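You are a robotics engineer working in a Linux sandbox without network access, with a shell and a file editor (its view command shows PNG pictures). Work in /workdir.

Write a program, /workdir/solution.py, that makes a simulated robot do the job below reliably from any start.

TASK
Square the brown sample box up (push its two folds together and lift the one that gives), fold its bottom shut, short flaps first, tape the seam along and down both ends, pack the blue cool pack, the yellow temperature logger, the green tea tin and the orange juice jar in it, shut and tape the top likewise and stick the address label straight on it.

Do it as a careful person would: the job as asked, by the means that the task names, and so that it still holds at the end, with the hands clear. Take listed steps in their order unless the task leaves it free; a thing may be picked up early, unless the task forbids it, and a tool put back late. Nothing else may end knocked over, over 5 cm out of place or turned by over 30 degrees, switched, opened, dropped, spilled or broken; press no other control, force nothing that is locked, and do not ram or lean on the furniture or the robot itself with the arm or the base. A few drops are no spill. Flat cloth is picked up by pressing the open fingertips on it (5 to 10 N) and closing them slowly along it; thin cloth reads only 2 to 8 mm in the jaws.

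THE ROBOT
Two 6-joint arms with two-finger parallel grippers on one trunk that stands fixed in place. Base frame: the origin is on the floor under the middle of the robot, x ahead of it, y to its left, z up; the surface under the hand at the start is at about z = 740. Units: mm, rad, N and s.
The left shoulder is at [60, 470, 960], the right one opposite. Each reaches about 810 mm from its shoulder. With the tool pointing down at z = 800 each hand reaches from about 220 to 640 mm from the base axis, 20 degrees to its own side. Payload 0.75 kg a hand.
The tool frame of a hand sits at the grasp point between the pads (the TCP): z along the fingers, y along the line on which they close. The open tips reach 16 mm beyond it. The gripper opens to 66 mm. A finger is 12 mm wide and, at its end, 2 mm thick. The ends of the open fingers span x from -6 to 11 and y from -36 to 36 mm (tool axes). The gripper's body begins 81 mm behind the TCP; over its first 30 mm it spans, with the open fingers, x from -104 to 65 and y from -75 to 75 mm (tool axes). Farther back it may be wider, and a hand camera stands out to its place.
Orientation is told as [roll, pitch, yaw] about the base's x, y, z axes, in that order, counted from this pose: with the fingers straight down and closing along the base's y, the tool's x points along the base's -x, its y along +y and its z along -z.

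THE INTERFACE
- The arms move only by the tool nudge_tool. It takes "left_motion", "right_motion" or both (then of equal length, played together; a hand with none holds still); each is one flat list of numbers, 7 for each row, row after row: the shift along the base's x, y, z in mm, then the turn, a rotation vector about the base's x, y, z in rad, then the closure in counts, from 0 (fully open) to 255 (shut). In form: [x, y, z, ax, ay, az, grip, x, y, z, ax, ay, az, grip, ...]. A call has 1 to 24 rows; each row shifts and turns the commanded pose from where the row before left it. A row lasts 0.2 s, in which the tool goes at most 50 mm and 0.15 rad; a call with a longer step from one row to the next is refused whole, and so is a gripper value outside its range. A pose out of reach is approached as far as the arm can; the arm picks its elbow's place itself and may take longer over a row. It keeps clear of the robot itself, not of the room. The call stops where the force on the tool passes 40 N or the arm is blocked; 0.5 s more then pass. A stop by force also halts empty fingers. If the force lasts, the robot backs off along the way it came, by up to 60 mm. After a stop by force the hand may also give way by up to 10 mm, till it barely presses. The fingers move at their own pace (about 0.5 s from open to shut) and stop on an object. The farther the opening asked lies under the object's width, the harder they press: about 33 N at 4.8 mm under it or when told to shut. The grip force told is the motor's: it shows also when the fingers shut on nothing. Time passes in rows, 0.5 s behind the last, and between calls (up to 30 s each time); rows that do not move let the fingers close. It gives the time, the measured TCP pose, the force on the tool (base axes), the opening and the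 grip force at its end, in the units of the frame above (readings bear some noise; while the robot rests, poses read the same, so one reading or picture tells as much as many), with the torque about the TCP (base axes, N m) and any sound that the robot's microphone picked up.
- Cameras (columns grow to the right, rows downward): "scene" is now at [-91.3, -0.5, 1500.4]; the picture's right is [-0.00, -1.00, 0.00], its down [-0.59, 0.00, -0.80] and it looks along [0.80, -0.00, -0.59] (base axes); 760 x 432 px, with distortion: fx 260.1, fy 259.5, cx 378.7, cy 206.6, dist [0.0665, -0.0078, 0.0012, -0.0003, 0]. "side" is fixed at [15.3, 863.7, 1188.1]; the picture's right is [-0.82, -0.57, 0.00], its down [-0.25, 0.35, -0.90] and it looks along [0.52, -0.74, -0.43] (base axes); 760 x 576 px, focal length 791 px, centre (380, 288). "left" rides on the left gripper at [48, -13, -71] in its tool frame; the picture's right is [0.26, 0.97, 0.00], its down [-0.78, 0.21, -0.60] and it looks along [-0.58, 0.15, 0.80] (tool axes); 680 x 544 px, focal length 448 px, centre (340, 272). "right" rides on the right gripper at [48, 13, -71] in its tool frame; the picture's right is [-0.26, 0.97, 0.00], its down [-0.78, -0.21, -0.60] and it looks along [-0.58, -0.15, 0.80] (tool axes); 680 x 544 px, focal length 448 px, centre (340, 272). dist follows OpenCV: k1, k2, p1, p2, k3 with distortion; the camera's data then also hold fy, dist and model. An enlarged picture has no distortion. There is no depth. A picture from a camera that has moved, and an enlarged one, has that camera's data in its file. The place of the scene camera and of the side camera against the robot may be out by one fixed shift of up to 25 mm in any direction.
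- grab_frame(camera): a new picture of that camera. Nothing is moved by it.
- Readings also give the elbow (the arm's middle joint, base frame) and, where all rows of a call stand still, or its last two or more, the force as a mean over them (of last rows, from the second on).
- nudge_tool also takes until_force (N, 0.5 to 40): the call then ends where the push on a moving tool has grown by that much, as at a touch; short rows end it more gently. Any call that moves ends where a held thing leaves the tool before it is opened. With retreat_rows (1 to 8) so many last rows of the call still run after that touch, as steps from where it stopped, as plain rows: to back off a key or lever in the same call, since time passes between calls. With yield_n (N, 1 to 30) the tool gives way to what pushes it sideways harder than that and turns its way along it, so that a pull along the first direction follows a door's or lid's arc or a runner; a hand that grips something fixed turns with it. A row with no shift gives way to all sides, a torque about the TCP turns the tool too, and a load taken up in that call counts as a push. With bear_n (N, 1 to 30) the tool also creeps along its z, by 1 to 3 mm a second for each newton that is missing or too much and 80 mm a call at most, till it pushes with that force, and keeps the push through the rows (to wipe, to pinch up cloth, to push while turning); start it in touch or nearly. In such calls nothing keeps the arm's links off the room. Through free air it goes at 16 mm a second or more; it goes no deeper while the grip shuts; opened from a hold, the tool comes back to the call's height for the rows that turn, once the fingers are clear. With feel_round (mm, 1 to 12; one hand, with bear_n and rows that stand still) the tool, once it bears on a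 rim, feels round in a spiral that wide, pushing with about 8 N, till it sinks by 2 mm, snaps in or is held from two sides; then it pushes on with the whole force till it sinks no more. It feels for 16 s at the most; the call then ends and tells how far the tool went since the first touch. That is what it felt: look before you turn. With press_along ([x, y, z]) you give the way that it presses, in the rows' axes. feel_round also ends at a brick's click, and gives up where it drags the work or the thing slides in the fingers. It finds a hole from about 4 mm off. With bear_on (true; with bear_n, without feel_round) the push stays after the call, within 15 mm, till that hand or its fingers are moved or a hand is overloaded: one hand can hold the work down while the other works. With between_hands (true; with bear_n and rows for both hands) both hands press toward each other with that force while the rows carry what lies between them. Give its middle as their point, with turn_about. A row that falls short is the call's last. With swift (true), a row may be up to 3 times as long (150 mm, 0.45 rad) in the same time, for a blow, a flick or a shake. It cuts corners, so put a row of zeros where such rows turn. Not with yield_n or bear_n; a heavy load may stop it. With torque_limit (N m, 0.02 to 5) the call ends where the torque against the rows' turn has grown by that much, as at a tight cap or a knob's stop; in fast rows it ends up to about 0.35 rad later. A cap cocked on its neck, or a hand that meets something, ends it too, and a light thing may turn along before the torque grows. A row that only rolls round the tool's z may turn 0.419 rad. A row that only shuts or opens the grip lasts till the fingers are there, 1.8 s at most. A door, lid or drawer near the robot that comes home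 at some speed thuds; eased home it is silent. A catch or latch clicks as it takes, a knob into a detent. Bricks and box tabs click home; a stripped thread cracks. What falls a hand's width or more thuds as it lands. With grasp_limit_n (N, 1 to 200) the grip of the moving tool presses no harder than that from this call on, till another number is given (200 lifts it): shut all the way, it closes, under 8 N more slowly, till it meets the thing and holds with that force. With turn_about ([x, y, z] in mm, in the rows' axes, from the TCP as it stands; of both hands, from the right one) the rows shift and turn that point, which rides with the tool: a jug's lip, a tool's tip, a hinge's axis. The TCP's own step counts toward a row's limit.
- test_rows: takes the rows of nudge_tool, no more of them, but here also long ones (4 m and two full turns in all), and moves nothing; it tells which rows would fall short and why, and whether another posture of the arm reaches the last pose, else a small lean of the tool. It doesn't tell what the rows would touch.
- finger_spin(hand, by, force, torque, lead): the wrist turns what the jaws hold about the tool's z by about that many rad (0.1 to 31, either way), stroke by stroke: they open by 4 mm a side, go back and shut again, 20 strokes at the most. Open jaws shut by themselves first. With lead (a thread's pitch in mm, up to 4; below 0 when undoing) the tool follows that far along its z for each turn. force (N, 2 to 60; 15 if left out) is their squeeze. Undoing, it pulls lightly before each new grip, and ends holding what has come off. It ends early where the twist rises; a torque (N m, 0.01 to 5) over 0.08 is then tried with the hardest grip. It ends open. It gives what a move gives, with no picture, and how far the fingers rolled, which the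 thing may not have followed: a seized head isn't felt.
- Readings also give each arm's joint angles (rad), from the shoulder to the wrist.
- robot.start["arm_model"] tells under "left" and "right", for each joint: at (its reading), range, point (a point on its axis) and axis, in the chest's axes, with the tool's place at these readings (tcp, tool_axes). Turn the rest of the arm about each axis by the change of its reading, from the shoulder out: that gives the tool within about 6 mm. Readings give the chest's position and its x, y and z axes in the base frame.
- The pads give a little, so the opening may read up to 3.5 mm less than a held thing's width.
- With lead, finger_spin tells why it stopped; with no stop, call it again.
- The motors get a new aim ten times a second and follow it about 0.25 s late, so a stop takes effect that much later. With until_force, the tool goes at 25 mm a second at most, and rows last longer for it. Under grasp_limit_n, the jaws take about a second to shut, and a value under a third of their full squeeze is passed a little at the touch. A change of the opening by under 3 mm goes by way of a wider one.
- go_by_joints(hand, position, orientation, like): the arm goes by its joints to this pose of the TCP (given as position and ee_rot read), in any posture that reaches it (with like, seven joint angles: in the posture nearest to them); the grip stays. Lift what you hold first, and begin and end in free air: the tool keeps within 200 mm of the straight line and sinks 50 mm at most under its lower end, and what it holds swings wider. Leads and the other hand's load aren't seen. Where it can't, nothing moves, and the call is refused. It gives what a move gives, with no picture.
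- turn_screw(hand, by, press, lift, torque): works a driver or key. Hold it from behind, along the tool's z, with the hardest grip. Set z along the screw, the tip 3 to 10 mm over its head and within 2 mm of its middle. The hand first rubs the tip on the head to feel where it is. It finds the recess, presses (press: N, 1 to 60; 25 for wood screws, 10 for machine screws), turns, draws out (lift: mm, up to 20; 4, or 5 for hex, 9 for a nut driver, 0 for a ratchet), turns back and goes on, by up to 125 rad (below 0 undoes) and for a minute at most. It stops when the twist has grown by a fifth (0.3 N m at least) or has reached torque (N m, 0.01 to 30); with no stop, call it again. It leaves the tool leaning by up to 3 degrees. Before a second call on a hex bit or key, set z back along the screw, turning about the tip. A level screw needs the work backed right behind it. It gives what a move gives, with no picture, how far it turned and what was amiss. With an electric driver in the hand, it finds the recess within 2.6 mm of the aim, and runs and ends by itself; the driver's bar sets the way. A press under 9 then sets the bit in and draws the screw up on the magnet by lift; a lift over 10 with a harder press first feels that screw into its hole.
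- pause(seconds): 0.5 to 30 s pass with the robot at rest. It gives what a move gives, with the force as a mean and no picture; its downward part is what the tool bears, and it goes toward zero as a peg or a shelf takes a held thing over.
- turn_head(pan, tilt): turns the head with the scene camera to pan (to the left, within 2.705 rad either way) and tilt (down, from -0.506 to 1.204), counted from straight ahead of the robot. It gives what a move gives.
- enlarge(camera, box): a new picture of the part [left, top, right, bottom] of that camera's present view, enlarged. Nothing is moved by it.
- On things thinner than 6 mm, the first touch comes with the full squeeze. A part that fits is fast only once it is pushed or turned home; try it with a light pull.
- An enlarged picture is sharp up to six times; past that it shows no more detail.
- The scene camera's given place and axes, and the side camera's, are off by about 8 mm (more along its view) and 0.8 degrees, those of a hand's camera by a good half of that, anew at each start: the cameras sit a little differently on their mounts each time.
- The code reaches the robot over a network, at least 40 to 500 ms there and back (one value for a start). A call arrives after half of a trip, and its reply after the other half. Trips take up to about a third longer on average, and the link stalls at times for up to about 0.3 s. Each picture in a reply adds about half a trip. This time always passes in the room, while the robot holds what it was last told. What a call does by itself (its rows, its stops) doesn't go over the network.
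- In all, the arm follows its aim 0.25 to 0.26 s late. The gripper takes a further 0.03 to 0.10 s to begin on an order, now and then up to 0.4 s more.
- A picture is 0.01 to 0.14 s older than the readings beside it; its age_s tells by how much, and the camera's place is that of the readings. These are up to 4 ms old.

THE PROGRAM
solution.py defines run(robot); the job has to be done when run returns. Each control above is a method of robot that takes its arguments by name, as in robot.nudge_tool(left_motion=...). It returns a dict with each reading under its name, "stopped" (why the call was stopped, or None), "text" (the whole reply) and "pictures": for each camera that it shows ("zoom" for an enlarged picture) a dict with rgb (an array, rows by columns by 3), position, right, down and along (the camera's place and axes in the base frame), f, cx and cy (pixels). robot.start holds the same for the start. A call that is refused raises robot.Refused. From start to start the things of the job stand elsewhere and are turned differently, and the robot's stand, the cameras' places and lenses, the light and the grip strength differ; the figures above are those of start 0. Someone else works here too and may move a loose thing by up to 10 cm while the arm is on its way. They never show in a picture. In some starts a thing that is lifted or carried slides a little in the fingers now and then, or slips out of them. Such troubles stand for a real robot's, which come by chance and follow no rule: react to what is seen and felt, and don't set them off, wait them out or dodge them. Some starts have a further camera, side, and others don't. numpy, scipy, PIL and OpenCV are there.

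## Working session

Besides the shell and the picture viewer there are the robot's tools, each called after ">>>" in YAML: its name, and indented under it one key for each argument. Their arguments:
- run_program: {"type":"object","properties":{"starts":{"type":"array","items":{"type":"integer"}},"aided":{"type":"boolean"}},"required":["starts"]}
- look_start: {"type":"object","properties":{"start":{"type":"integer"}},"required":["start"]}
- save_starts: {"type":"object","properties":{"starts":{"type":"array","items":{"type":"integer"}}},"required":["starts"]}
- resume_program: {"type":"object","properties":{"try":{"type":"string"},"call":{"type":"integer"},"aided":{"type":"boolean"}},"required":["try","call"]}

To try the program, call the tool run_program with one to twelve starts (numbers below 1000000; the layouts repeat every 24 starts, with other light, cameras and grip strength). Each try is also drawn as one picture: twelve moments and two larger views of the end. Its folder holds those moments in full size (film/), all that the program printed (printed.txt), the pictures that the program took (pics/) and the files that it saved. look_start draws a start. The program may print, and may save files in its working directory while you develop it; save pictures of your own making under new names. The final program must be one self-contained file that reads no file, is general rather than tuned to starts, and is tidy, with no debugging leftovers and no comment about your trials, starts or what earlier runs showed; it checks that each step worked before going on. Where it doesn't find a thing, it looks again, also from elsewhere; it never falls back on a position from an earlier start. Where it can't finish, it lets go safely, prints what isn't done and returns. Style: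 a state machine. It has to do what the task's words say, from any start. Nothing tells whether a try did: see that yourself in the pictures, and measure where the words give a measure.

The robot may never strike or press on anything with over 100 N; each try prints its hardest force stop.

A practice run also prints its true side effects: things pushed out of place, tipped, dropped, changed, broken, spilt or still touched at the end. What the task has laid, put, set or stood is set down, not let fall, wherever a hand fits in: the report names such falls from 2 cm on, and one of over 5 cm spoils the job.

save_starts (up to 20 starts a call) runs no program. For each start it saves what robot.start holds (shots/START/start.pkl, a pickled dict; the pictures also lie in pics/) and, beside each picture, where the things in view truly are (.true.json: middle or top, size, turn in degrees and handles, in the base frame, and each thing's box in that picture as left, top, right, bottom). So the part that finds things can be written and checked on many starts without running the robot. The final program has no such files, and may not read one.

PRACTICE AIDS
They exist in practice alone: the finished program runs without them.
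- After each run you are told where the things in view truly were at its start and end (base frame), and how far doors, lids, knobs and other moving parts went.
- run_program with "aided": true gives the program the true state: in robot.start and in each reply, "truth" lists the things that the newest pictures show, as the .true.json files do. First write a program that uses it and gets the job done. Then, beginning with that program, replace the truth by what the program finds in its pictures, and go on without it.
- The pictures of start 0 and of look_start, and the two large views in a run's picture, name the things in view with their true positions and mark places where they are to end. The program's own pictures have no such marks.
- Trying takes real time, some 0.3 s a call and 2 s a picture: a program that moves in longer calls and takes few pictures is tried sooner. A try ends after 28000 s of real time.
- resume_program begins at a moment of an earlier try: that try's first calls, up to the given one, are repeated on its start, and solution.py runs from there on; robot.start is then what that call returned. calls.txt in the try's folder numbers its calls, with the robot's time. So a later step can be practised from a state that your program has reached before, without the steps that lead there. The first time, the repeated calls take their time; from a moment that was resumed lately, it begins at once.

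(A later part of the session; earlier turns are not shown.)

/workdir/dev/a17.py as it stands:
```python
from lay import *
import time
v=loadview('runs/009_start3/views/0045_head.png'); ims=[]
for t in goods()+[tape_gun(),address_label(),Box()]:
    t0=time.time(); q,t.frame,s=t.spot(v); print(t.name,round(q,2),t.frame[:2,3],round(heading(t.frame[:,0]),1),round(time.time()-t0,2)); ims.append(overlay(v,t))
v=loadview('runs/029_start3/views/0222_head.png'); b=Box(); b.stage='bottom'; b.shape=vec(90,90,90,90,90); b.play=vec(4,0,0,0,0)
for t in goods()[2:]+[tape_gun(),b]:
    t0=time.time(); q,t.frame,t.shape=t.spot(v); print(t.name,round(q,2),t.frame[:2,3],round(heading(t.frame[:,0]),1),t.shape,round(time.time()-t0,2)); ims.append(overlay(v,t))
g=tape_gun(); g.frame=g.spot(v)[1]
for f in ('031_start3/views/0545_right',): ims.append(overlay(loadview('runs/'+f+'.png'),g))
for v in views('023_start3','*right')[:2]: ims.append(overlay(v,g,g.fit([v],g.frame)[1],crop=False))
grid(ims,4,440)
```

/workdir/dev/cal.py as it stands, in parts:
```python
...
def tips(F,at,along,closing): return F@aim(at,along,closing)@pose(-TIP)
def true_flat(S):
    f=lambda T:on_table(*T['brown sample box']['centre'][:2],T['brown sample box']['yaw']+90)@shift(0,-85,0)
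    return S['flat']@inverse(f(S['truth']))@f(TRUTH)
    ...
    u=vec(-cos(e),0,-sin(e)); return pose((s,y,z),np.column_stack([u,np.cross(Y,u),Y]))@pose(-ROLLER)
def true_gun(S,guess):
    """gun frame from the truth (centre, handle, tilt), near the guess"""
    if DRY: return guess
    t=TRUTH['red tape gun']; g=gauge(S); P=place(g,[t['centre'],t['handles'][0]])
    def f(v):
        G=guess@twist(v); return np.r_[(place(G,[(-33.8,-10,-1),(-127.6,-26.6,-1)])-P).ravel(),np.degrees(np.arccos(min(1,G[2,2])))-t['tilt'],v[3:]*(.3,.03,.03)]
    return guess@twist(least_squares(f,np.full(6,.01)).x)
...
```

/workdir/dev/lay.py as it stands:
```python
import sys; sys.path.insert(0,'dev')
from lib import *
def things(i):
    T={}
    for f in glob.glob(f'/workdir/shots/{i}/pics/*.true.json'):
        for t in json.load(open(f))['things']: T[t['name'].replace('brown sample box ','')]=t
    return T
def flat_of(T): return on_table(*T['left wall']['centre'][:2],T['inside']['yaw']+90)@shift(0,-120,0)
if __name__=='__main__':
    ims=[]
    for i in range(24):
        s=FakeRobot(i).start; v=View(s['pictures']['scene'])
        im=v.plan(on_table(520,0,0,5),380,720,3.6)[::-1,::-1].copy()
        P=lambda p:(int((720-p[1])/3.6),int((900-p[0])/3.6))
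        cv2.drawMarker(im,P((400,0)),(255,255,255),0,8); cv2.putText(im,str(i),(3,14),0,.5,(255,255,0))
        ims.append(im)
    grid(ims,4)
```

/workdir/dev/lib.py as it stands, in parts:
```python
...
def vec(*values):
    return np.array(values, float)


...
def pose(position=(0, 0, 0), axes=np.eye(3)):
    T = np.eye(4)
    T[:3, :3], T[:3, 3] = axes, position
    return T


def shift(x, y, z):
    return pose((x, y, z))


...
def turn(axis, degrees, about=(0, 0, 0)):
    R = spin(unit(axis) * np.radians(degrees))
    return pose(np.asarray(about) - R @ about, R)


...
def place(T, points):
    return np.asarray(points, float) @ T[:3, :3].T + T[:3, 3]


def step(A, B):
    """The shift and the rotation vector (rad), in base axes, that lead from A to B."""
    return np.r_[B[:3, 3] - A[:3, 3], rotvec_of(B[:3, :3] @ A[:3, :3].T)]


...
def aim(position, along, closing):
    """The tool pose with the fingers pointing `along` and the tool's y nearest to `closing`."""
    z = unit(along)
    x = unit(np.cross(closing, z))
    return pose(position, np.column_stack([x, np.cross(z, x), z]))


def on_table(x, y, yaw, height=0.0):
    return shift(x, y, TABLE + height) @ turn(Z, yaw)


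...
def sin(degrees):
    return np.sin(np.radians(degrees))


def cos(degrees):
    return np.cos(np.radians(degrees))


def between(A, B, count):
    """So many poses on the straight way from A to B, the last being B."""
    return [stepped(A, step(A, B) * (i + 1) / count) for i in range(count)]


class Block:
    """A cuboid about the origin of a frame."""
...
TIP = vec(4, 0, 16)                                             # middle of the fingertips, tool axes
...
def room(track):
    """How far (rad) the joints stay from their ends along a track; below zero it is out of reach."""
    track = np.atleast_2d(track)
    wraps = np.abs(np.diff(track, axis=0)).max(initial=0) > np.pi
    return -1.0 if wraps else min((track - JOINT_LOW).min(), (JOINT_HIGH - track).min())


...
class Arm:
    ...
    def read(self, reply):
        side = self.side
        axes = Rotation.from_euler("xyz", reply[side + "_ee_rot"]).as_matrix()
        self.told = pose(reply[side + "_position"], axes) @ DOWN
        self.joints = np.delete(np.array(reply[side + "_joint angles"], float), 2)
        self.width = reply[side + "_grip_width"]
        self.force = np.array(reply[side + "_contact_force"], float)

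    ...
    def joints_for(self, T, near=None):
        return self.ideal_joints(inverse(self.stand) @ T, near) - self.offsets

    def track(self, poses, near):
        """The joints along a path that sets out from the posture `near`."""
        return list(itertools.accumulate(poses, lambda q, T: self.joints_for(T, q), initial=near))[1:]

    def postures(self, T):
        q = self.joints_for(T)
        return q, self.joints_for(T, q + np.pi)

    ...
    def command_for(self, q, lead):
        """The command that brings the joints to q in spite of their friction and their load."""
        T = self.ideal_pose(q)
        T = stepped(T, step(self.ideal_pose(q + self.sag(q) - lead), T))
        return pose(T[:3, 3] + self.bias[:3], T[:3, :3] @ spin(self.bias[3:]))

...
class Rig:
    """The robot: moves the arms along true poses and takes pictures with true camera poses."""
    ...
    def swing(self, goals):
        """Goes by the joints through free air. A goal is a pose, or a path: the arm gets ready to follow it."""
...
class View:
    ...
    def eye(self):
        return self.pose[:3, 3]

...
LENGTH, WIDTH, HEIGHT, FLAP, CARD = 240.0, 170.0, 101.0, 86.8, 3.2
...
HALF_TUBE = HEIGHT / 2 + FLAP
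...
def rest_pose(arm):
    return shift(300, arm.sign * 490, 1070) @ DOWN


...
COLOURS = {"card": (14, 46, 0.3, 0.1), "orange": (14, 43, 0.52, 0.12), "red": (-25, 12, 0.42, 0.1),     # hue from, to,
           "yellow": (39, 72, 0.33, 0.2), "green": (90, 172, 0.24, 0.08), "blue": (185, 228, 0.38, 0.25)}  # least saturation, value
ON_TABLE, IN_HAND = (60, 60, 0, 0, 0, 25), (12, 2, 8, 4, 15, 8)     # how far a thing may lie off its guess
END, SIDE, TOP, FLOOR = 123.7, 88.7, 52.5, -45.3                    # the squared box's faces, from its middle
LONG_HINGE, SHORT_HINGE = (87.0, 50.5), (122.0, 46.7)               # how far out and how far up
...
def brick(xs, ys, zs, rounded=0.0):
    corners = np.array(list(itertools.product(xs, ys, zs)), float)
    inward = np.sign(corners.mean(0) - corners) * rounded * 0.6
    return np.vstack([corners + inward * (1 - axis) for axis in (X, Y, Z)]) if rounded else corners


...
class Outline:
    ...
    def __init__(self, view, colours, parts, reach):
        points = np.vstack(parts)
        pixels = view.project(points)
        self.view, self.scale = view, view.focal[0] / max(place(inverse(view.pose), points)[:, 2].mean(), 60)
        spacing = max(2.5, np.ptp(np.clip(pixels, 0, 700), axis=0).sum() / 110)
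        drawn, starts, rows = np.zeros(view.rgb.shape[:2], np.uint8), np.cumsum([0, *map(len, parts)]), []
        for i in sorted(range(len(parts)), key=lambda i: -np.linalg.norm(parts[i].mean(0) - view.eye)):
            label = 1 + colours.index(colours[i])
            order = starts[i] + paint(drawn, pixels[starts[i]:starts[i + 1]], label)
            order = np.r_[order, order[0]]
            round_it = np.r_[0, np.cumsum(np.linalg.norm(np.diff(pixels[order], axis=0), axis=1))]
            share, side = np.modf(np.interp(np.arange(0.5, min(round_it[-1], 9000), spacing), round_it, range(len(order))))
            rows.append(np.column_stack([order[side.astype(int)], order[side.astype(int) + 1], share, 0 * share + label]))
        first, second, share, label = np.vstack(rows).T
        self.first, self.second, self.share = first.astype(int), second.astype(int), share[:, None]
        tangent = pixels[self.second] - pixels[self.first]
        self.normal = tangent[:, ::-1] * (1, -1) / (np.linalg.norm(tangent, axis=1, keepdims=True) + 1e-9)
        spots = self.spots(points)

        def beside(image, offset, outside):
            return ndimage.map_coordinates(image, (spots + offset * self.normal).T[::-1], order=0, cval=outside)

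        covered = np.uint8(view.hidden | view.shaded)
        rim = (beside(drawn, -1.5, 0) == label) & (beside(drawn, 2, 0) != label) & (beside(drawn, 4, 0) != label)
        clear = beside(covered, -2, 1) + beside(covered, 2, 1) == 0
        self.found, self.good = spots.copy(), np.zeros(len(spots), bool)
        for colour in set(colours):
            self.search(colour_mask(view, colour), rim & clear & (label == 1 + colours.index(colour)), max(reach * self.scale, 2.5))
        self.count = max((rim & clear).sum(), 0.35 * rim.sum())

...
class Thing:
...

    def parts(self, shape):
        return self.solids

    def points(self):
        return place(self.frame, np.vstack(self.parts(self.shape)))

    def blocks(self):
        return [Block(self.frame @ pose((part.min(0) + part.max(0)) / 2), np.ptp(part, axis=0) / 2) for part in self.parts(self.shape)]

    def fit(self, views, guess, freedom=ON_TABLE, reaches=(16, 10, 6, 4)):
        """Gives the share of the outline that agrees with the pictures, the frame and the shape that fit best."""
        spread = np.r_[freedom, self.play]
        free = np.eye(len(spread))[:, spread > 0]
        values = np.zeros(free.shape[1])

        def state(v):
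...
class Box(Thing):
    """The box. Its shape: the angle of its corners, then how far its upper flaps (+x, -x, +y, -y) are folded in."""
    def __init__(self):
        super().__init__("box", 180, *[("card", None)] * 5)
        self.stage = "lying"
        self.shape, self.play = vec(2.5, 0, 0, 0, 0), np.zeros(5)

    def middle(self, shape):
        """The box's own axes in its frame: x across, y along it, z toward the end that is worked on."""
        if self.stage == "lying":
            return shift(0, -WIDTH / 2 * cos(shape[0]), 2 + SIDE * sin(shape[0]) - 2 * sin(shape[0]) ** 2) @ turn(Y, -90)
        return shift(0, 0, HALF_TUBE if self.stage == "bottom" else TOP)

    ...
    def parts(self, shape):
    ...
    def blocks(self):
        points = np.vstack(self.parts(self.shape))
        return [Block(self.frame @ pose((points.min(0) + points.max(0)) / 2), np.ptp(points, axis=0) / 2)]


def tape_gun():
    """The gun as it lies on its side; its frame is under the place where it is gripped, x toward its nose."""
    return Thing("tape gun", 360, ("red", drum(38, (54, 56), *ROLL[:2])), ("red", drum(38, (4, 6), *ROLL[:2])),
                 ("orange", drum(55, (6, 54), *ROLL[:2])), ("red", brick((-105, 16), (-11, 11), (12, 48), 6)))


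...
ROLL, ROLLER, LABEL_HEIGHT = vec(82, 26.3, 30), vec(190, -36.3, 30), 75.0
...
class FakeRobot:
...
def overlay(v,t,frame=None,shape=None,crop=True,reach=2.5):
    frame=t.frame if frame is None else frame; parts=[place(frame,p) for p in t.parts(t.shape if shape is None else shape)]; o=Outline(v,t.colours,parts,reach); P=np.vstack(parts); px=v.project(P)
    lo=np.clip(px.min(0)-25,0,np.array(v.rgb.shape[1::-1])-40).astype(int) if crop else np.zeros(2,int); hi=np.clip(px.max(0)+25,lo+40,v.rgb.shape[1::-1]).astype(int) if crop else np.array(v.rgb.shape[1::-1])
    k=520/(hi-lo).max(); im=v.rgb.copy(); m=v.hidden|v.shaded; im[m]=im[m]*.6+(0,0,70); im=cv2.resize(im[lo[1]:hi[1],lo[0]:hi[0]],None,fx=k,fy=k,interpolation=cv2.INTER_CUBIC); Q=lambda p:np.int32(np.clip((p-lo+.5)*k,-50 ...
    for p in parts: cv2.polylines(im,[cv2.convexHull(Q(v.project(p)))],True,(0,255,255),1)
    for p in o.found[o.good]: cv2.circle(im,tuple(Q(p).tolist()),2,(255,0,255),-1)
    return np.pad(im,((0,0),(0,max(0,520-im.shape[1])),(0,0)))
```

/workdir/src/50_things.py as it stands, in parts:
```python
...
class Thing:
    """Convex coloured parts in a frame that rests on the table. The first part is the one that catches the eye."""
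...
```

View /workdir/v/m.png

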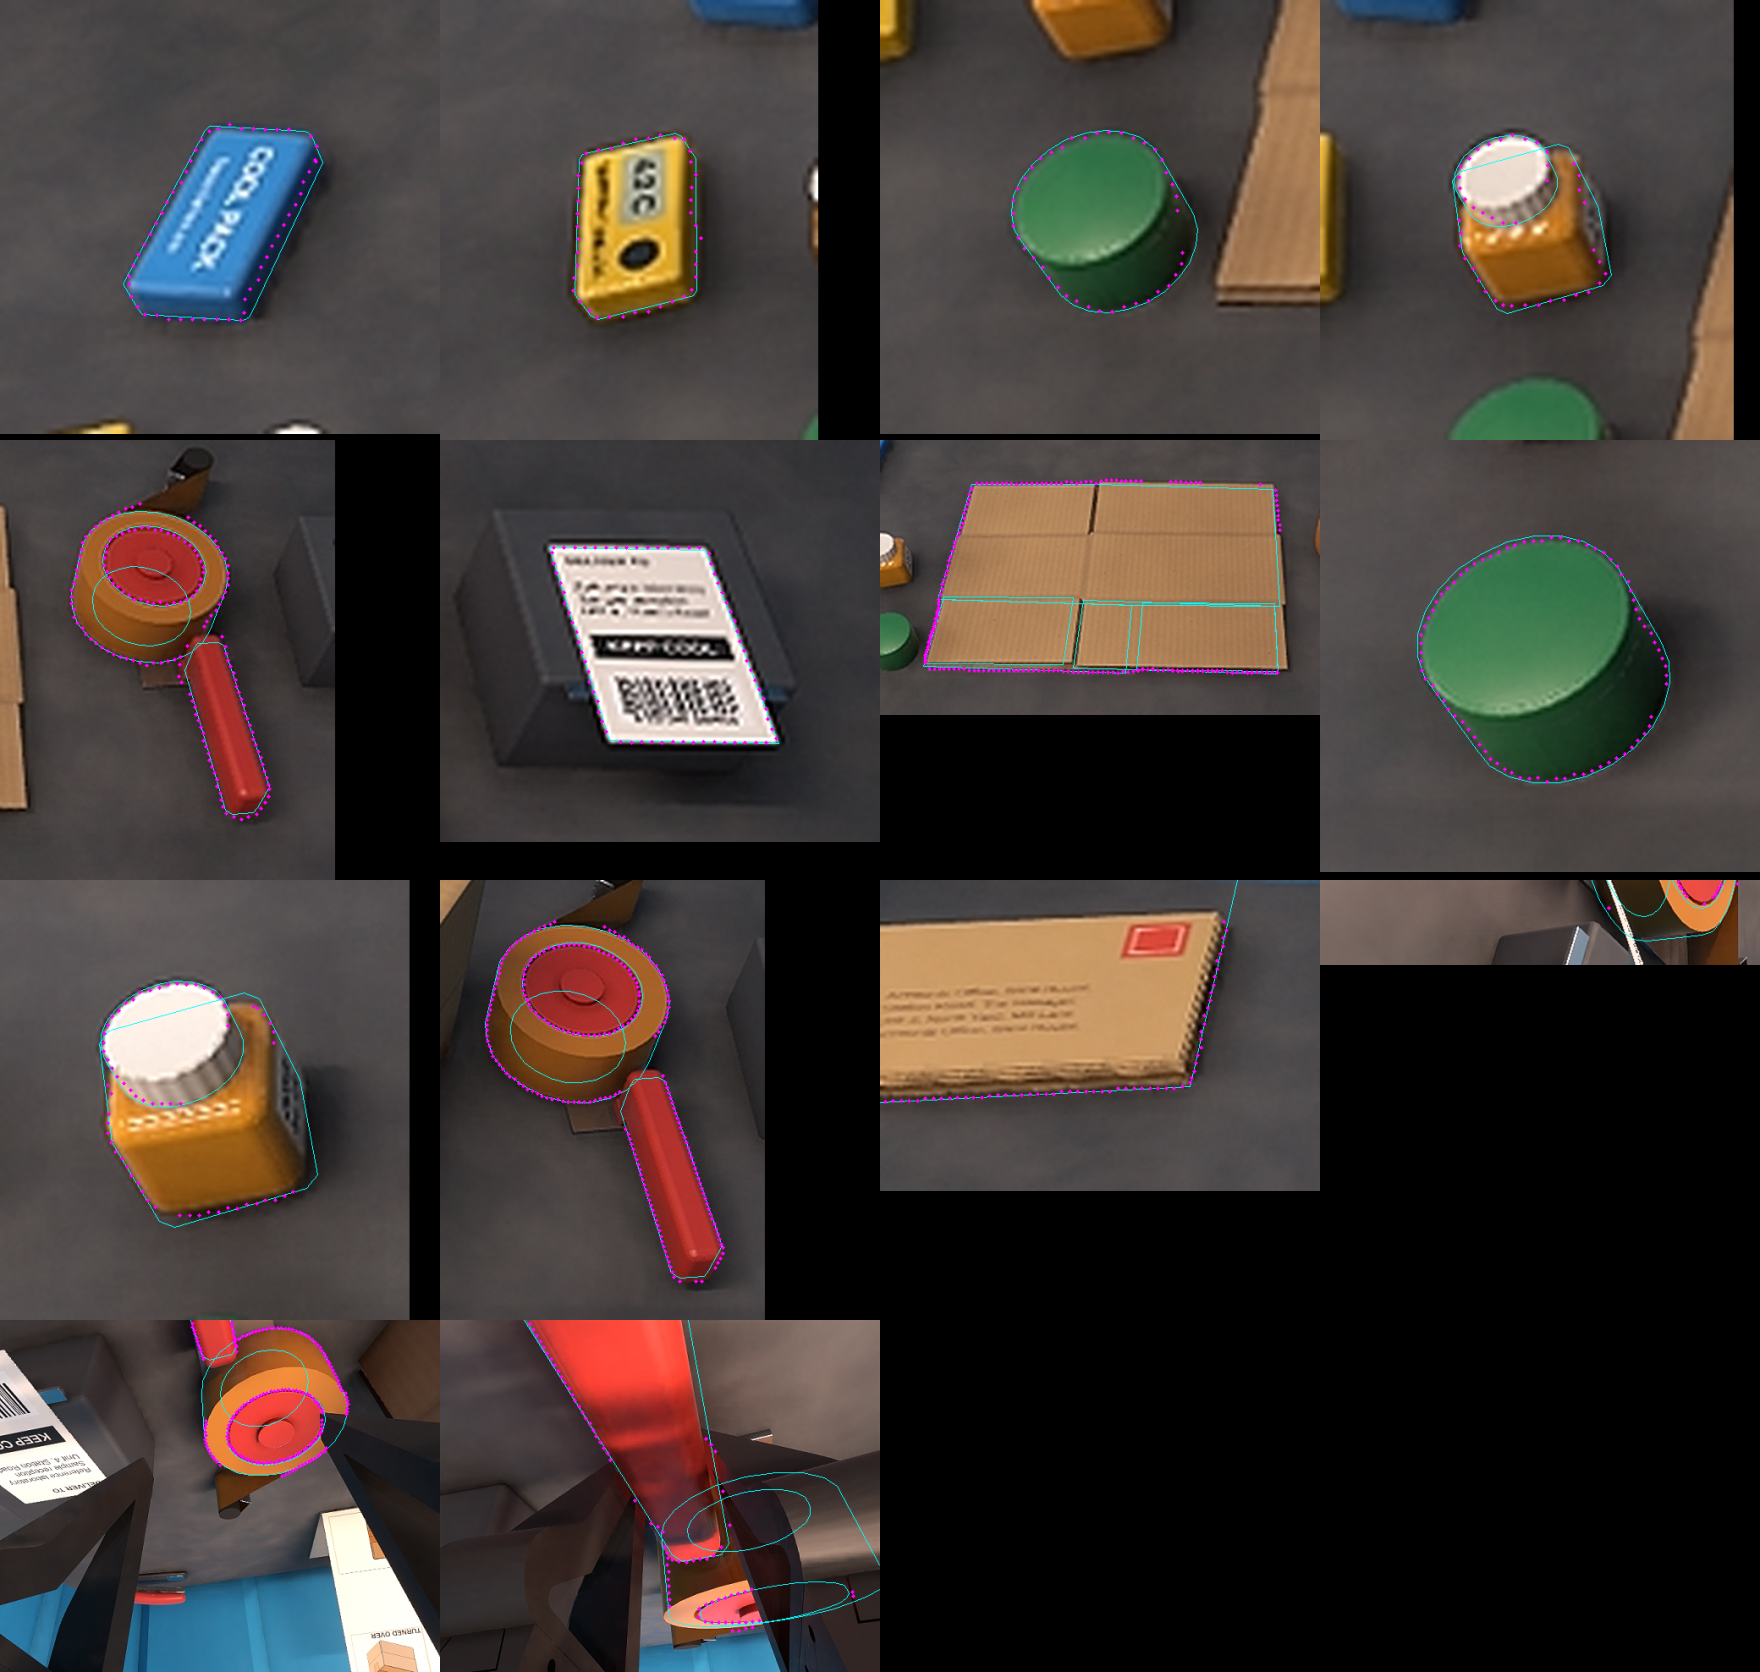

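```bash
cd /workdir && python3 - <<'E'
p='/workdir/src/50_things.py'; s=open(p).read()
s=s.replace("(185, 228, 0.38, 0.25)","(185, 228, 0.38, 0.1)")
s=s.replace("""        rim = (beside(drawn, -1.5, 0) == label) & (beside(drawn, 2, 0) != label) & (beside(drawn, 4, 0) != label)
""","""        within = beside(drawn, -1.5, 255)
        rim = ((within == label) | (within == 255)) & (beside(drawn, 2, 0) != label) & (beside(drawn, 4, 0) != label)
""")
a=s.index("    def parts(self, shape):\n        parts = [brick((-SIDE"); b=s.index("    def blocks(self):\n        points = np.vstack")
s=s[:a]+'''    def parts(self, shape):
        across = sin(shape[0]) * X - cos(shape[0]) * Y
        walls = [(s * WIDTH / 2 * across, s * Y, LENGTH / 2, LONG_HINGE[1]) for s in (1, -1)]
        walls += [(s * LENGTH / 2 * Y, -s * across, WIDTH / 2, SHORT_HINGE[1]) for s in (1, -1)]
        tube, flaps = [], []
        for (middle, along, half, up), angle in zip(walls, shape[1:]):
            outward = vec(along[1], -along[0], 0)
            way, face = cos(angle) * Z - sin(angle) * outward, sin(angle) * Z + cos(angle) * outward
            tube += [middle + (SIDE - WIDTH / 2) * outward + end * along + z * Z
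                     for end in (-half, half) for z in (-TOP if self.stage == "top" else -up - FLAP, up)]
            flaps.append([middle + 2 * outward + up * Z + CARD / 2 * face + length * way + end * along
                          for length in (-2, FLAP) for end in (3 - half, half - 3)])
        return [place(self.middle(shape), part) for part in [tube] + flaps]

'''+s[b:]
s=s.replace("2 + SIDE * sin(shape[0]) - 2 * sin(shape[0]) ** 2","SIDE + WIDTH / 2 * (sin(shape[0]) - 1)").replace("vec(2.5, 0, 0, 0, 0)","vec(2, 0, 0, 0, 0)")
s=s.replace("brick((-105, 16), (-11, 11), (12, 48), 6)","brick((-107, 18), (-11.3, 11.3), (12, 48), 6)")
open(p,'w').write(s)
E
cat > src/55_paths.py <<'E'
# ---------------------------------------------------------------- where the hands go

SLIDE = 115.0                   # how far the box is slid to the right while it is squared
TAPING_YAW = 58.0
OFF_END = END + 12              # where the middle of the gun's roller is while it rolls on an end wall
GUN_GRIP = aim((0, 0, 31), (sin(25), 0, -cos(25)), -Y)


def tips(frame, at, along, closing, point=TIP):
    """The tool pose that puts a point of the fingertips at a place given in `frame`."""
    return frame @ aim(at, along, closing) @ pose(-point)


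def raised(T, height):
    return shift(0, 0, height) @ T


def on_flat_box(frame, sign, height=0.0):
    return tips(frame, (0, sign * 130 - WIDTH / 2, 7 + height), (0, -sign * sin(15), -cos(15)), sign * X)


def on_fold(frame, sign, angle, back=0.0):
    """A hand on the lying box when its corners have opened to `angle`: the left bars, the right lifts its fold."""
    frame = frame @ shift(0, sign * back - min(SLIDE, WIDTH * (1 - cos(angle))), 0)
    if sign > 0:
        steep = min(88, 130 - angle)
        return tips(frame, (0, LENGTH / 2 + 2, np.interp(angle, (20, 80), (0, 6))), (0, -cos(steep), -sin(steep)), X, vec(-1.3, 0, 16))
    steep = np.interp(angle, (15, 90), (80, 35))
    out, off = np.interp(angle, (15, 40, 90), (170, 165, 150)), np.interp(angle, (2, 30, 90), (8, 6, 3))
    at = (0, -LENGTH / 2 - out * cos(angle) - off * sin(angle), 3.7 + out * sin(angle) - off * cos(angle))
    return tips(frame, at, (0, cos(steep), -sin(steep)), Y, vec(4, -33, 16))


def astride_corner(frame, angle, back=0.0):
    """The open right hand astride the upper corner of the lying box."""
    depth = (33 * cos(angle / 2) - 3.7) / sin(angle / 2) - back
    along = vec(0, cos(angle / 2), -sin(angle / 2))
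    return tips(frame, vec(0, -SLIDE - LENGTH / 2 - WIDTH * cos(angle), 3.7 + WIDTH * sin(angle)) + depth * along, along, Y)


def on_end(sign, height, roll, lean):
    """Fingertips on an end wall, in the box's axes. At no roll they stand side by side and a lean points them down."""
    return tips(shift(0, sign * END, height) @ turn(Y, roll), (0, 0, 0), (0, -sign * cos(lean), -sin(lean)), sign * X)


def standing_up(box, sign, station):
    """This and the next two give a list of the box's poses on its way, each with a hand's hold on it."""
    lifted, upright = raised(box.centre, 90), raised(station, HALF_TUBE - 1)
    poses = [box.centre, lifted, *between(lifted, raised(upright, 40), 3), upright]
    return [(B, on_end(sign, 12, 90, lean)) for B, lean in zip(poses, (28, 28, 20, 12, 4, 4))]


def shifting(box, sign, station):
    lift = 15 if box.stage == "bottom" else 0
    first, last = box.centre, station @ box.middle(box.shape)
    poses = [first, raised(first, lift), *between(raised(first, lift), raised(last, lift), 3), raised(last, -1)]
    return [(B, on_end(sign, 22, 180 + sign * 38, -48)) for B in poses]


def turning_over(box, sign, station):
    poses = [box.centre] + [raised(station, 178) @ turn(Y, angle) for angle in np.linspace(0, FLIP, 7)]
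    poses.append(raised(poses[-1], TOP - 179))
    return [(B, on_end(sign, -15, 180, lean)) for B, lean in zip(poses, (-35, -35, -15, 0, 0, 0, 15, 35, 35))]


FLIP = 180


def flap_point(hinge, angle, length, off):
    """How far out and up a point beside a flap's outer face lies when the flap is folded in by `angle`."""
    return hinge[0] - length * sin(angle) + off * cos(angle), hinge[1] + length * cos(angle) + off * sin(angle)


def on_short_flap(centre, sign, angle):
    out, up = flap_point(SHORT_HINGE, angle, 70, 3)
    steep = np.interp(angle, (0, 90, 150), (50, 70, 90))
    return tips(centre, (0, sign * (out - 2), up), (0, -sign * cos(steep), -sin(steep)), -sign * X, vec(-1.3, 0, 16))


def on_long_flap(centre, sign, angle):
    out, up = flap_point(LONG_HINGE, angle, np.interp(angle, (40, 90), (68, 62)), 6)
    steep = np.interp(angle, (-40, 0, 90), (22, 35, 42))
    return tips(centre, (sign * out, 0, up), (-sign * cos(steep), 0, -sin(steep)), -sign * Y)


def inside_long_flap(centre, sign, angle):
    out, up = flap_point(LONG_HINGE, angle, 62, -6)
    return tips(centre, (sign * out, sign * 10, up), (sign * np.interp(-angle, (0, 60), (0, 0.3)), -sign * 0.5, -0.87), sign * X)


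def astride_seam(top, height):
    return tips(top, (40, 0, height), (-cos(55), 0, -sin(55)), Y)


def beside_seam(top, height):
    return tips(top, (-10, -68, height), (0, cos(45), -sin(45)), -X)


def gun_at(top, along, height, slope):
    """The gun's frame with its roller over the seam and its handle rising by `slope` from the way it goes."""
    nose = vec(-cos(slope), 0, -sin(slope))
    return top @ pose((along, 0, height), np.column_stack([nose, np.cross(Y, nose), Y])) @ pose(-ROLLER)


def item_grip(height, lean):
    return aim((0, 0, height), (-sin(lean), 0, -cos(lean)), -Y)


def label_grip(bearing):
    """A pinch on the label's overhanging corner."""
    return tips(np.eye(4), (-42, -21, LABEL_HEIGHT), (cos(35) * cos(bearing), cos(35) * sin(bearing), -sin(35)), Z)
E
./b; cat > dev/a18.py <<'E'
from lay import *
import lib
rig=Rig(FakeRobot()); L,R=rig.arms
def mk(x,y,yaw,stage):
    b=Box(); b.stage=stage; b.shape=vec(90,0,0,0,0); b.frame=on_table(x,y,yaw); return b
def ez(a,P):
    poses=P[:1]+[T for A,B in zip(P,P[1:]) for T in between(A,B,3)]; best=-9
    for q in a.postures(P[0]):
        t=np.array(a.track(poses,q)); best=max(best,min(room(t),np.abs(t[:,4]).min()/1.5,.99))
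    return best
co=lambda c:[B@g for B,g in c]
def fl(b,a,f): lib.FLIP=f; return co(turning_over(b,a.sign,b.frame))
def sh(b,a,roll,lean): return [B@on_end(a.sign,22,roll,lean) for B,_ in shifting(b,a.sign,b.frame@turn(Z,-58))]
tape=lambda b,e:[gun_at(b.top,*p)@GUN_GRIP for p in((-165,20,e-10),(-160,-52,e),(-136,0,e-10),(-110,12,100),(112,12,45),(142,-10,30),(140,-60,30),(200,0,60))]
tests={
 'short':(0,lambda b:min(ez(a,[on_short_flap(b.centre,a.sign,t) for t in(-20,30,90,130,170)]) for a in rig.arms)),
 'flip+':(0,lambda b:min(ez(a,fl(b,a,180)) for a in rig.arms)),'flip-':(0,lambda b:min(ez(a,fl(b,a,-180)) for a in rig.arms)),
 'spread':(0,lambda b:min(ez(a,[raised(inside_long_flap(b.centre,a.sign,15),60)]+[inside_long_flap(b.centre,a.sign,t) for t in(15,-30,-75)]) for a in rig.arms)),
 'shiftL':(58,lambda b:ez(L,sh(b,L,218,-48))),'shiftR':(58,lambda b:ez(R,sh(b,R,142,-48))),
 'shiftL2':(58,lambda b:ez(L,sh(b,L,38,48))),'shiftR2':(58,lambda b:ez(R,sh(b,R,-38,48))),
 'long':(58,lambda b:min(ez(a,[on_long_flap(b.centre,a.sign,t) for t in(-55 if b.stage=='top' else -25,0,45,90)]) for a in rig.arms)),
 'hold':(58,lambda b:min(ez(L,[astride_seam(b.top,110),astride_seam(b.top,0)]),ez(L,[beside_seam(b.top,50),beside_seam(b.top,0)]))),
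 'tape105':(58,lambda b:ez(R,tape(b,105))),'tape125':(58,lambda b:ez(R,tape(b,125)))}
for n,(yaw,f) in tests.items():
    if len(sys.argv)>1 and not any(n.startswith(a) for a in sys.argv[1:]): continue
    print(n,' (cols y -60..120; bottom | top)')
    for x in (350,390,430): print('  ',x,' | '.join(' '.join('%3d'%(100*f(mk(x,y,yaw,st))) for y in range(-60,121,45)) for st in('bottom','top')))
E
python3 dev/a18.py
```

```text
short  (cols y -60..120; bottom | top)
   350  40  45  44  38  15 |  38  45  44  34  16
   390  38  52  49  32 -22 |  30  42  39  24  -2
   430  20  43  37  -4 -22 |  18  33  29  10 -22
flip+  (cols y -60..120; bottom | top)
   350  25  30  28  23  18 |  21  27  25  20  16
   390  26  32  30  24  19 |  26  32  30  24  19
   430  27  33  31  25  19 |  27  33  31  25  19
flip-  (cols y -60..120; bottom | top)
   350  35  40  38  34  30 |  35  40  38  34  30
   390  46  51  49  44  41 |  46  50  49  44  39
   430  43  47  46  42  37 |  40  44  43  38  33
spread  (cols y -60..120; bottom | top)
   350 -22  33  54  51  17 |  29  43  40  37  36
   390 -22 -22  34  40 -22 |  -9  31  43  43  39
   430 -22 -22 -22  14 -22 | -22  -1  30  41  12
shiftL  (cols y -60..120; bottom | top)
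   350   9  12  14  17  21 |  30  36  42  34  22
   390   8  12  16  21  27 |  28  34  40  42  32
   430   9  14  19  25  32 |  23  30  35  38  41
shiftR  (cols y -60..120; bottom | top)
   350  22  16  12 -12   5 |  26  11  -2 -16 -100
   390  25  19  13 -14 -22 |  21  15   6 -10 -23
   430  18   6 -22 -22 -22 |   5  -5 -23 -23 -23
shiftL2  (cols y -60..120; bottom | top)
   350   8  11  14  17  21 |  29  35  41  36  23
   390   7  12  16  21  28 |  27  33  39  41  34
   430   9  14  19  25  32 |  22  29  34  38  41
shiftR2  (cols y -60..120; bottom | top)
   350  20  15  10   7   5 |  36  30  23  14   0
   390  23  17  11   4 -22 |  24  18   9  -4 -23
   430  20  12 -22 -22 -22 |   9   0 -23 -23 -23
long  (cols y -60..120; bottom | top)
   350   7   1   4   8  10 |  11   7   3   5   8
   390  13   8   3   2   5 |  12   6   1  -2   4
   430 -22  13   8   4   3 |  -8   5   6   3   0
hold  (cols y -60..120; bottom | top)
   350  42  48  43  39  35 |  32  35  30  25  21
   390   6  40  41  37  32 |  18  30  28  23  18
   430 -22 -22  29  29  20 | -22  14  25  22  16
tape105  (cols y -60..120; bottom | top)
   350  16  15  17 -22 -22 |   8   3   1   0 -22
   390  20  18  19   3 -22 |  12   7   3   4 -22
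   430  20  22  23  11 -22 |  16  11   8   6 -22
tape125  (cols y -60..120; bottom | top)
   350  16  15  17 -22 -22 |   8   3   1   0 -22
   390  20  18  19   3 -22 |  12   7   3   4 -22
   430  20   7 -22 -22 -22 |  16  11   7 -15 -22
```

```bash
cd /workdir && cat > dev/a19.py <<'E'
import sys; sys.argv=['','none']; exec(open('dev/a18.py').read())
np.set_printoptions(precision=2)
def lf(c,sign,angle,steep,lat,k):
    out, up = flap_point(LONG_HINGE, angle, np.interp(angle, (40, 90), (68, 62)), 6)
    return tips(c@shift(sign*out,0,up)@turn(Z,lat), (0,0,0), (-sign * cos(steep), 0, -sin(steep)), k*sign * Y)
for a in rig.arms:
  for steep,lat,k in((55,0,1),(60,0,1),(55,25,1),(55,-25,1),(50,35,1)):
    print(a.side,steep,lat,k,[int(100*ez(a,[lf(mk(x,y,58,st).centre,a.sign,t,steep,lat,k) for t in(-55 if st=='top' else -25,0,45,90)])) for st in('bottom','top') for x in(355,395) for y in(-40,0,40)])
for yaw in (58,65,50):
  b=mk(385,0,yaw,'top'); print(np.array([R.joints_for(T) for T in tape(b,120)]))
E
python3 dev/a19.py
```

```text
left 55 0 1 [47, 58, 62, 17, 43, 52, 38, 47, 56, 26, 37, 46]
left 60 0 1 [44, 58, 62, 7, 39, 52, 38, 48, 57, 25, 37, 47]
left 55 25 1 [62, 60, 60, 56, 66, 65, 50, 49, 48, 45, 54, 54]
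left 55 -25 1 [-22, 19, 26, -22, -22, -6, 10, 26, 37, -22, 4, 24]
left 50 35 1 [47, 47, 47, 53, 52, 52, 36, 36, 37, 42, 42, 42]
right 55 0 1 [-8, -18, -11, 4, -5, -14, -3, -18, -9, 15, 0, -13]
right 60 0 1 [-10, -18, -13, 0, -8, -15, -7, -18, -11, 6, -5, -14]
right 55 25 1 [45, 45, 47, 49, 50, 52, 32, 30, 28, 37, 34, 33]
right 55 -25 1 [41, 45, 50, 40, 45, 50, 26, 29, 33, 22, 26, 30]
right 50 35 1 [50, 50, 50, 55, 55, 55, 40, 39, 36, 45, 44, 41]
[[ 0.32  0.57  1.24  1.23  0.82 -1.13]
 [ 0.27  0.77  1.21  1.41  0.89 -1.24]
 [ 0.37  0.53  1.38  1.33  0.75 -1.25]
 [ 0.5   0.37  1.54  1.29  0.56 -1.32]
 [ 1.59  0.48  1.52 -1.53  0.84  1.04]
 [ 1.72  0.74  1.31 -1.59  1.05  0.91]
 [ 1.72  0.83  1.32 -1.65  1.06  1.03]
 [ 1.64  0.49  1.4  -1.36  0.8   1.1 ]]
[[ 0.34  0.74  0.93  1.14  0.96 -1.03]
 [ 0.3   0.96  0.86  1.28  1.02 -1.06]
 [ 0.38  0.67  1.14  1.23  0.88 -1.16]
 [ 0.49  0.47  1.37  1.22  0.7  -1.29]
 [ 1.59  0.36  1.72 -1.67  0.73  1.15]
 [ 1.74  0.6   1.58 -1.73  0.98  1.07]
 [ 1.74  0.7   1.6  -1.81  1.    1.21]
 [ 1.64  0.35  1.63 -1.48  0.68  1.2 ]]
[[ 0.32  0.41  1.51  1.34  0.66 -1.24]
 [ 0.25  0.61  1.52  1.59  0.77 -1.43]
 [ 0.37  0.39  1.62  1.47  0.6  -1.36]
 [ 0.52  0.26  1.7   1.39  0.39 -1.37]
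 [ 1.58  0.63  1.25 -1.41  0.98  0.91]
 [ 1.69  0.95  0.9  -1.45  1.16  0.7 ]
 [ 1.69  1.02  0.93 -1.5   1.15  0.81]
 [ 1.62  0.67  1.09 -1.25  0.95  0.97]]
```

```bash
cd /workdir
python3 - <<'E'
p='/workdir/src/55_paths.py'; s=open(p).read()
s=s.replace("""    steep = np.interp(angle, (-40, 0, 90), (22, 35, 42))
    return tips(centre, (sign * out, 0, up), (-sign * cos(steep), 0, -sin(steep)), -sign * Y)
""","""    return tips(centre @ shift(sign * out, 0, up) @ turn(Z, 25), (0, 0, 0), (-sign * cos(52), 0, -sin(52)), sign * Y)
""")
s=s.replace("np.linspace(0, FLIP, 7)","range(0, -181, -30)").replace("FLIP = 180\n\n\n","")
open(p,'w').write(s)
p='/workdir/dev/cal.py'; s=open(p).read()
a=s.index('def tips'); b=s.index('def true_flat'); s=s[:a]+s[b:]
a=s.index('ROLLER='); b=s.index('def true_gun'); s=s[:a]+s[b:]
s=s.replace("[(-33.8,-10,-1),(-127.6,-26.6,-1)]","ROLL+[(-33.8,-10,-1),(-127.6,-26.6,-1)]")
open(p,'w').write(s)
E
cat > dev/e22.py <<'E'
def main(rig,S,tag):
    L,R=rig.arms; RES=[]
    rig.obstacles=[Block(S['B'],(89,124,60))]; rig.swing({L:rest_pose(L)})
    def test(top,z,e,t):
        g=aim((0,0,31),(sin(t),0,-cos(t)),-Y); W=gun_at(top,136,z,e)@g
        P=[raised(W,200),raised(W,100),W]; Q=R.track(P,R.joints_for(W))
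        if room(Q[-1])<0: return '-'
        if DRY: return 'o'
        C=[R.command]+[R.command_for(q,np.zeros(6)) for q in Q]
        r=rig.robot.test_rows(right_motion=[float(x) for a,b in zip(C,C[1:]) for x in (*step(a,b),140)]); rig.n+=1; RES.append((W,Q[-1],r['text']))
        return 'B' if 'body' in r['text'] else 'x' if 'short' in r['text'] else 'o'
    for x,y,w in ((385,0,58),(385,40,58),(385,-40,58),(420,-20,58),(355,0,58),(385,0,66),(400,-30,50)):
        print(x,y,w,*[''.join(test(on_table(x,y,w+90,105),z,e,t) for z in (-10,-40,-65)) for t in (10,25,32) for e in (30,40)])
    print(sorted({r[2][:300] for r in RES})[:3]); pickle.dump(RES,open('res.pkl','wb'))
E
./b dev/cal.py dev/e22.py && ./dry.py 3 029:223
```

```text
snapshot at call 223
385 0 58 ooo ooo ooo ooo ooo ooo
385 40 58 ooo ooo ooo ooo ooo ooo
385 -40 58 ooo ooo ooo ooo ooo ooo
420 -20 58 ooo ooo ooo ooo ooo ooo
355 0 58 ooo ooo ooo ooo ooo ooo
385 0 66 ooo ooo ooo ooo ooo ooo
400 -30 50 ooo ooo ooo ooo ooo ooo
[]
dry ok 224 calls 5 s
```

>>> resume_program:
  try: "029_start3"
  call: 223
  aided: true

```text
start 3: the program ran to its end; ended at 459 s after 127 calls; force stops 0; side effects: none; picture: runs/033_start3/film.png
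truly, at the start (base frame, mm): brown sample box middle [415.0, 170.0, 742.0], turned -90.0 degrees; blue cool pack middle [585.0, 454.0, 752.0], turned 176.0 degrees; brown sample box inside top [370.0, 170.0, 828.0], turned -90.0 degrees; yellow temperature logger middle [416.0, 466.0, 750.0], turned -163.0 degrees; green tea tin middle [301.0, 328.0, 760.0], turned 100.0 degrees; orange juice jar middle [407.0, 358.0, 770.0], turned 14.0 degrees; address label middle [410.0, -390.0, 815.0], turned -90.0 degrees; brown sample box back bottom flap middle [321.0, 0.0, 752.0], turned to 0.0 degrees (shut 90.0, open 0.0); brown sample box back wall middle [415.0, 0.0, 752.0], turned to 178.0 degrees (shut 90.0, open 0.0); brown sample box back top flap middle [509.0, 0.0, 752.0], turned to 0.0 degrees (shut 90.0, open 0.0); brown sample box front bottom flap middle [321.0, 170.0, 742.0], turned to 0.0 degrees (shut 90.0, open 0.0); brown sample box left bottom flap middle [325.0, 205.0, 749.0], turned to 0.0 degrees (shut 90.0, open 0.0); brown sample box left wall middle [415.0, 205.0, 749.0], turned to 2.0 degrees (shut 90.0, open 0.0); red tape gun middle [424.0, -233.0, 769.0], turned 5.0 degrees; brown sample box front top flap middle [509.0, 170.0, 742.0], turned to 0.0 degrees (shut 90.0, open 0.0); brown sample box left top flap middle [505.0, 205.0, 749.0], turned to 0.0 degrees (shut 90.0, open 0.0)
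truly, at the end (base frame, mm): brown sample box middle [350.0, -79.0, 876.0], turned -30.0 degrees; blue cool pack middle [585.0, 454.0, 752.0], turned 176.0 degrees; brown sample box inside top [394.0, -4.0, 921.0], turned -30.0 degrees; yellow temperature logger middle [416.0, 466.0, 750.0], turned -163.0 degrees; green tea tin middle [301.0, 328.0, 760.0], turned 100.0 degrees; orange juice jar middle [407.0, 358.0, 770.0], turned 14.0 degrees; address label middle [410.0, -390.0, 815.0], turned -90.0 degrees; label feeder middle [436.0, -390.0, 777.0], turned -90.0 degrees; red tape gun middle [429.0, -232.0, 769.0], turned 6.0 degrees
truly, parts that move: brown sample box back bottom flap turns from 90 (shut) to 0 (open) degrees: 0 at the start, 0 to 90.3 on the way, 90.3 at the end; brown sample box back wall turns from 90 (shut) to 0 (open) degrees: 178 at the start, 92.3 to 178 on the way, 92.3 at the end; brown sample box back top flap turns from 90 (shut) to 0 (open) degrees: 0 at the start, 0 to 0.1 on the way, 0.1 at the end; brown sample box front bottom flap turns from 90 (shut) to 0 (open) degrees: 0 at the start, 0 to 90.1 on the way, 90.1 at the end; brown sample box left bottom flap turns from 90 (shut) to 0 (open) degrees: 0 at the start, 0 to 90 on the way, 90 at the end; brown sample box left wall turns from 90 (shut) to 0 (open) degrees: 2 at the start, 2 to 87.7 on the way, 87.7 at the end; brown sample box front top flap turns from 90 (shut) to 0 (open) degrees: 0 at the start, 0 to 0 on the way, 0 at the end; brown sample box left top flap turns from 90 (shut) to 0 (open) degrees: 0 at the start, 0 to 0 on the way, -0 at the end
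385 0 58 ooo ooo ooo ooo ooo ooo
385 40 58 ooo ooo ooo ooo xxo xxo
385 -40 58 ooo ooo ooo ooo ooo ooo
420 -20 58 ooo ooo ooo ooo ooo ooo
355 0 58 ooo ooo ooo ooo ooo ooo
385 0 66 ooo ooo ooo ooo ooo ooo
400 -30 50 ooo ooo ooo ooo xoo ooo
['every row is in reach', 'right hand would fall short: row 1 (row 1: the arm is stretched; short by 4.0 mm and 0.0 rad; another posture of the arm reaches the last pose)', 'right hand would fall short: row 1 (row 1: the arm is stretched; short by 6.0 mm and 0.017 rad; another posture of the arm reaches the last pose)']
real 39 cpu 1
```

```bash
cd /workdir && cat > dev/a19.py <<'E'
import sys; sys.argv=['','none']; exec(open('dev/a18.py').read())
def tp(b,t): return [gun_at(b.top,*p)@aim((0,0,31),(sin(t),0,-cos(t)),-Y) for p in((-165,20,105),(-160,-52,120),(-136,0,110),(-110,12,100),(-50,12,90),(0,12,80),(50,12,65),(112,12,45),(142,-10,30),(140,-60,30),(200,0,60))]
for yaw in (58,66):
 for t in (-10,0,25,30):
    print('yaw',yaw,'tilt',t)
    for x in (350,390): print('  ',x,' | '.join(' '.join('%3d'%(100*ez(R,tp(mk(x,y,yaw,st),t))) for y in range(-60,61,30)) for st in('bottom','top')))
E
python3 dev/a19.py
```

```text
yaw 58 tilt -10
   350  49  47  46  44  41 |  45  43  38  32  24
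   390  47  46  44  42  39 |  36  35  33  30  24
yaw 58 tilt 0
   350  30  29  27  26  24 |  50  45  39  32  24
   390  29  28  26  24  21 |  41  39  37  33  25
yaw 58 tilt 25
   350  18  19  20  21  19 |   1   2   2   4   6
   390  18  19  21  23  24 |   4   1   3   6   8
yaw 58 tilt 30
   350  27  28  29  29 -22 |   9  10  11  14   0
   390  27  29  31  32   0 |   9  11  13  15   5
yaw 66 tilt -10
   350  49  48  46  44  40 |  35  33  30  27  23
   390  42  39  36  32  27 |  25  23  20  16  12
yaw 66 tilt 0
   350  31  30  28  27  24 |  39  37  34  31  27
   390  31  30  28  26  23 |  28  25  22  19  14
yaw 66 tilt 25
   350  16  17  18  20  23 |   2   1   3   4   6
   390  15  16  10 -22 -22 |   4   4   2   3  -7
yaw 66 tilt 30
   350  25  26  28  30  11 |   6   8  11  13  15
   390  11  -5 -22 -22 -22 |   7   9   8 -19 -22
```

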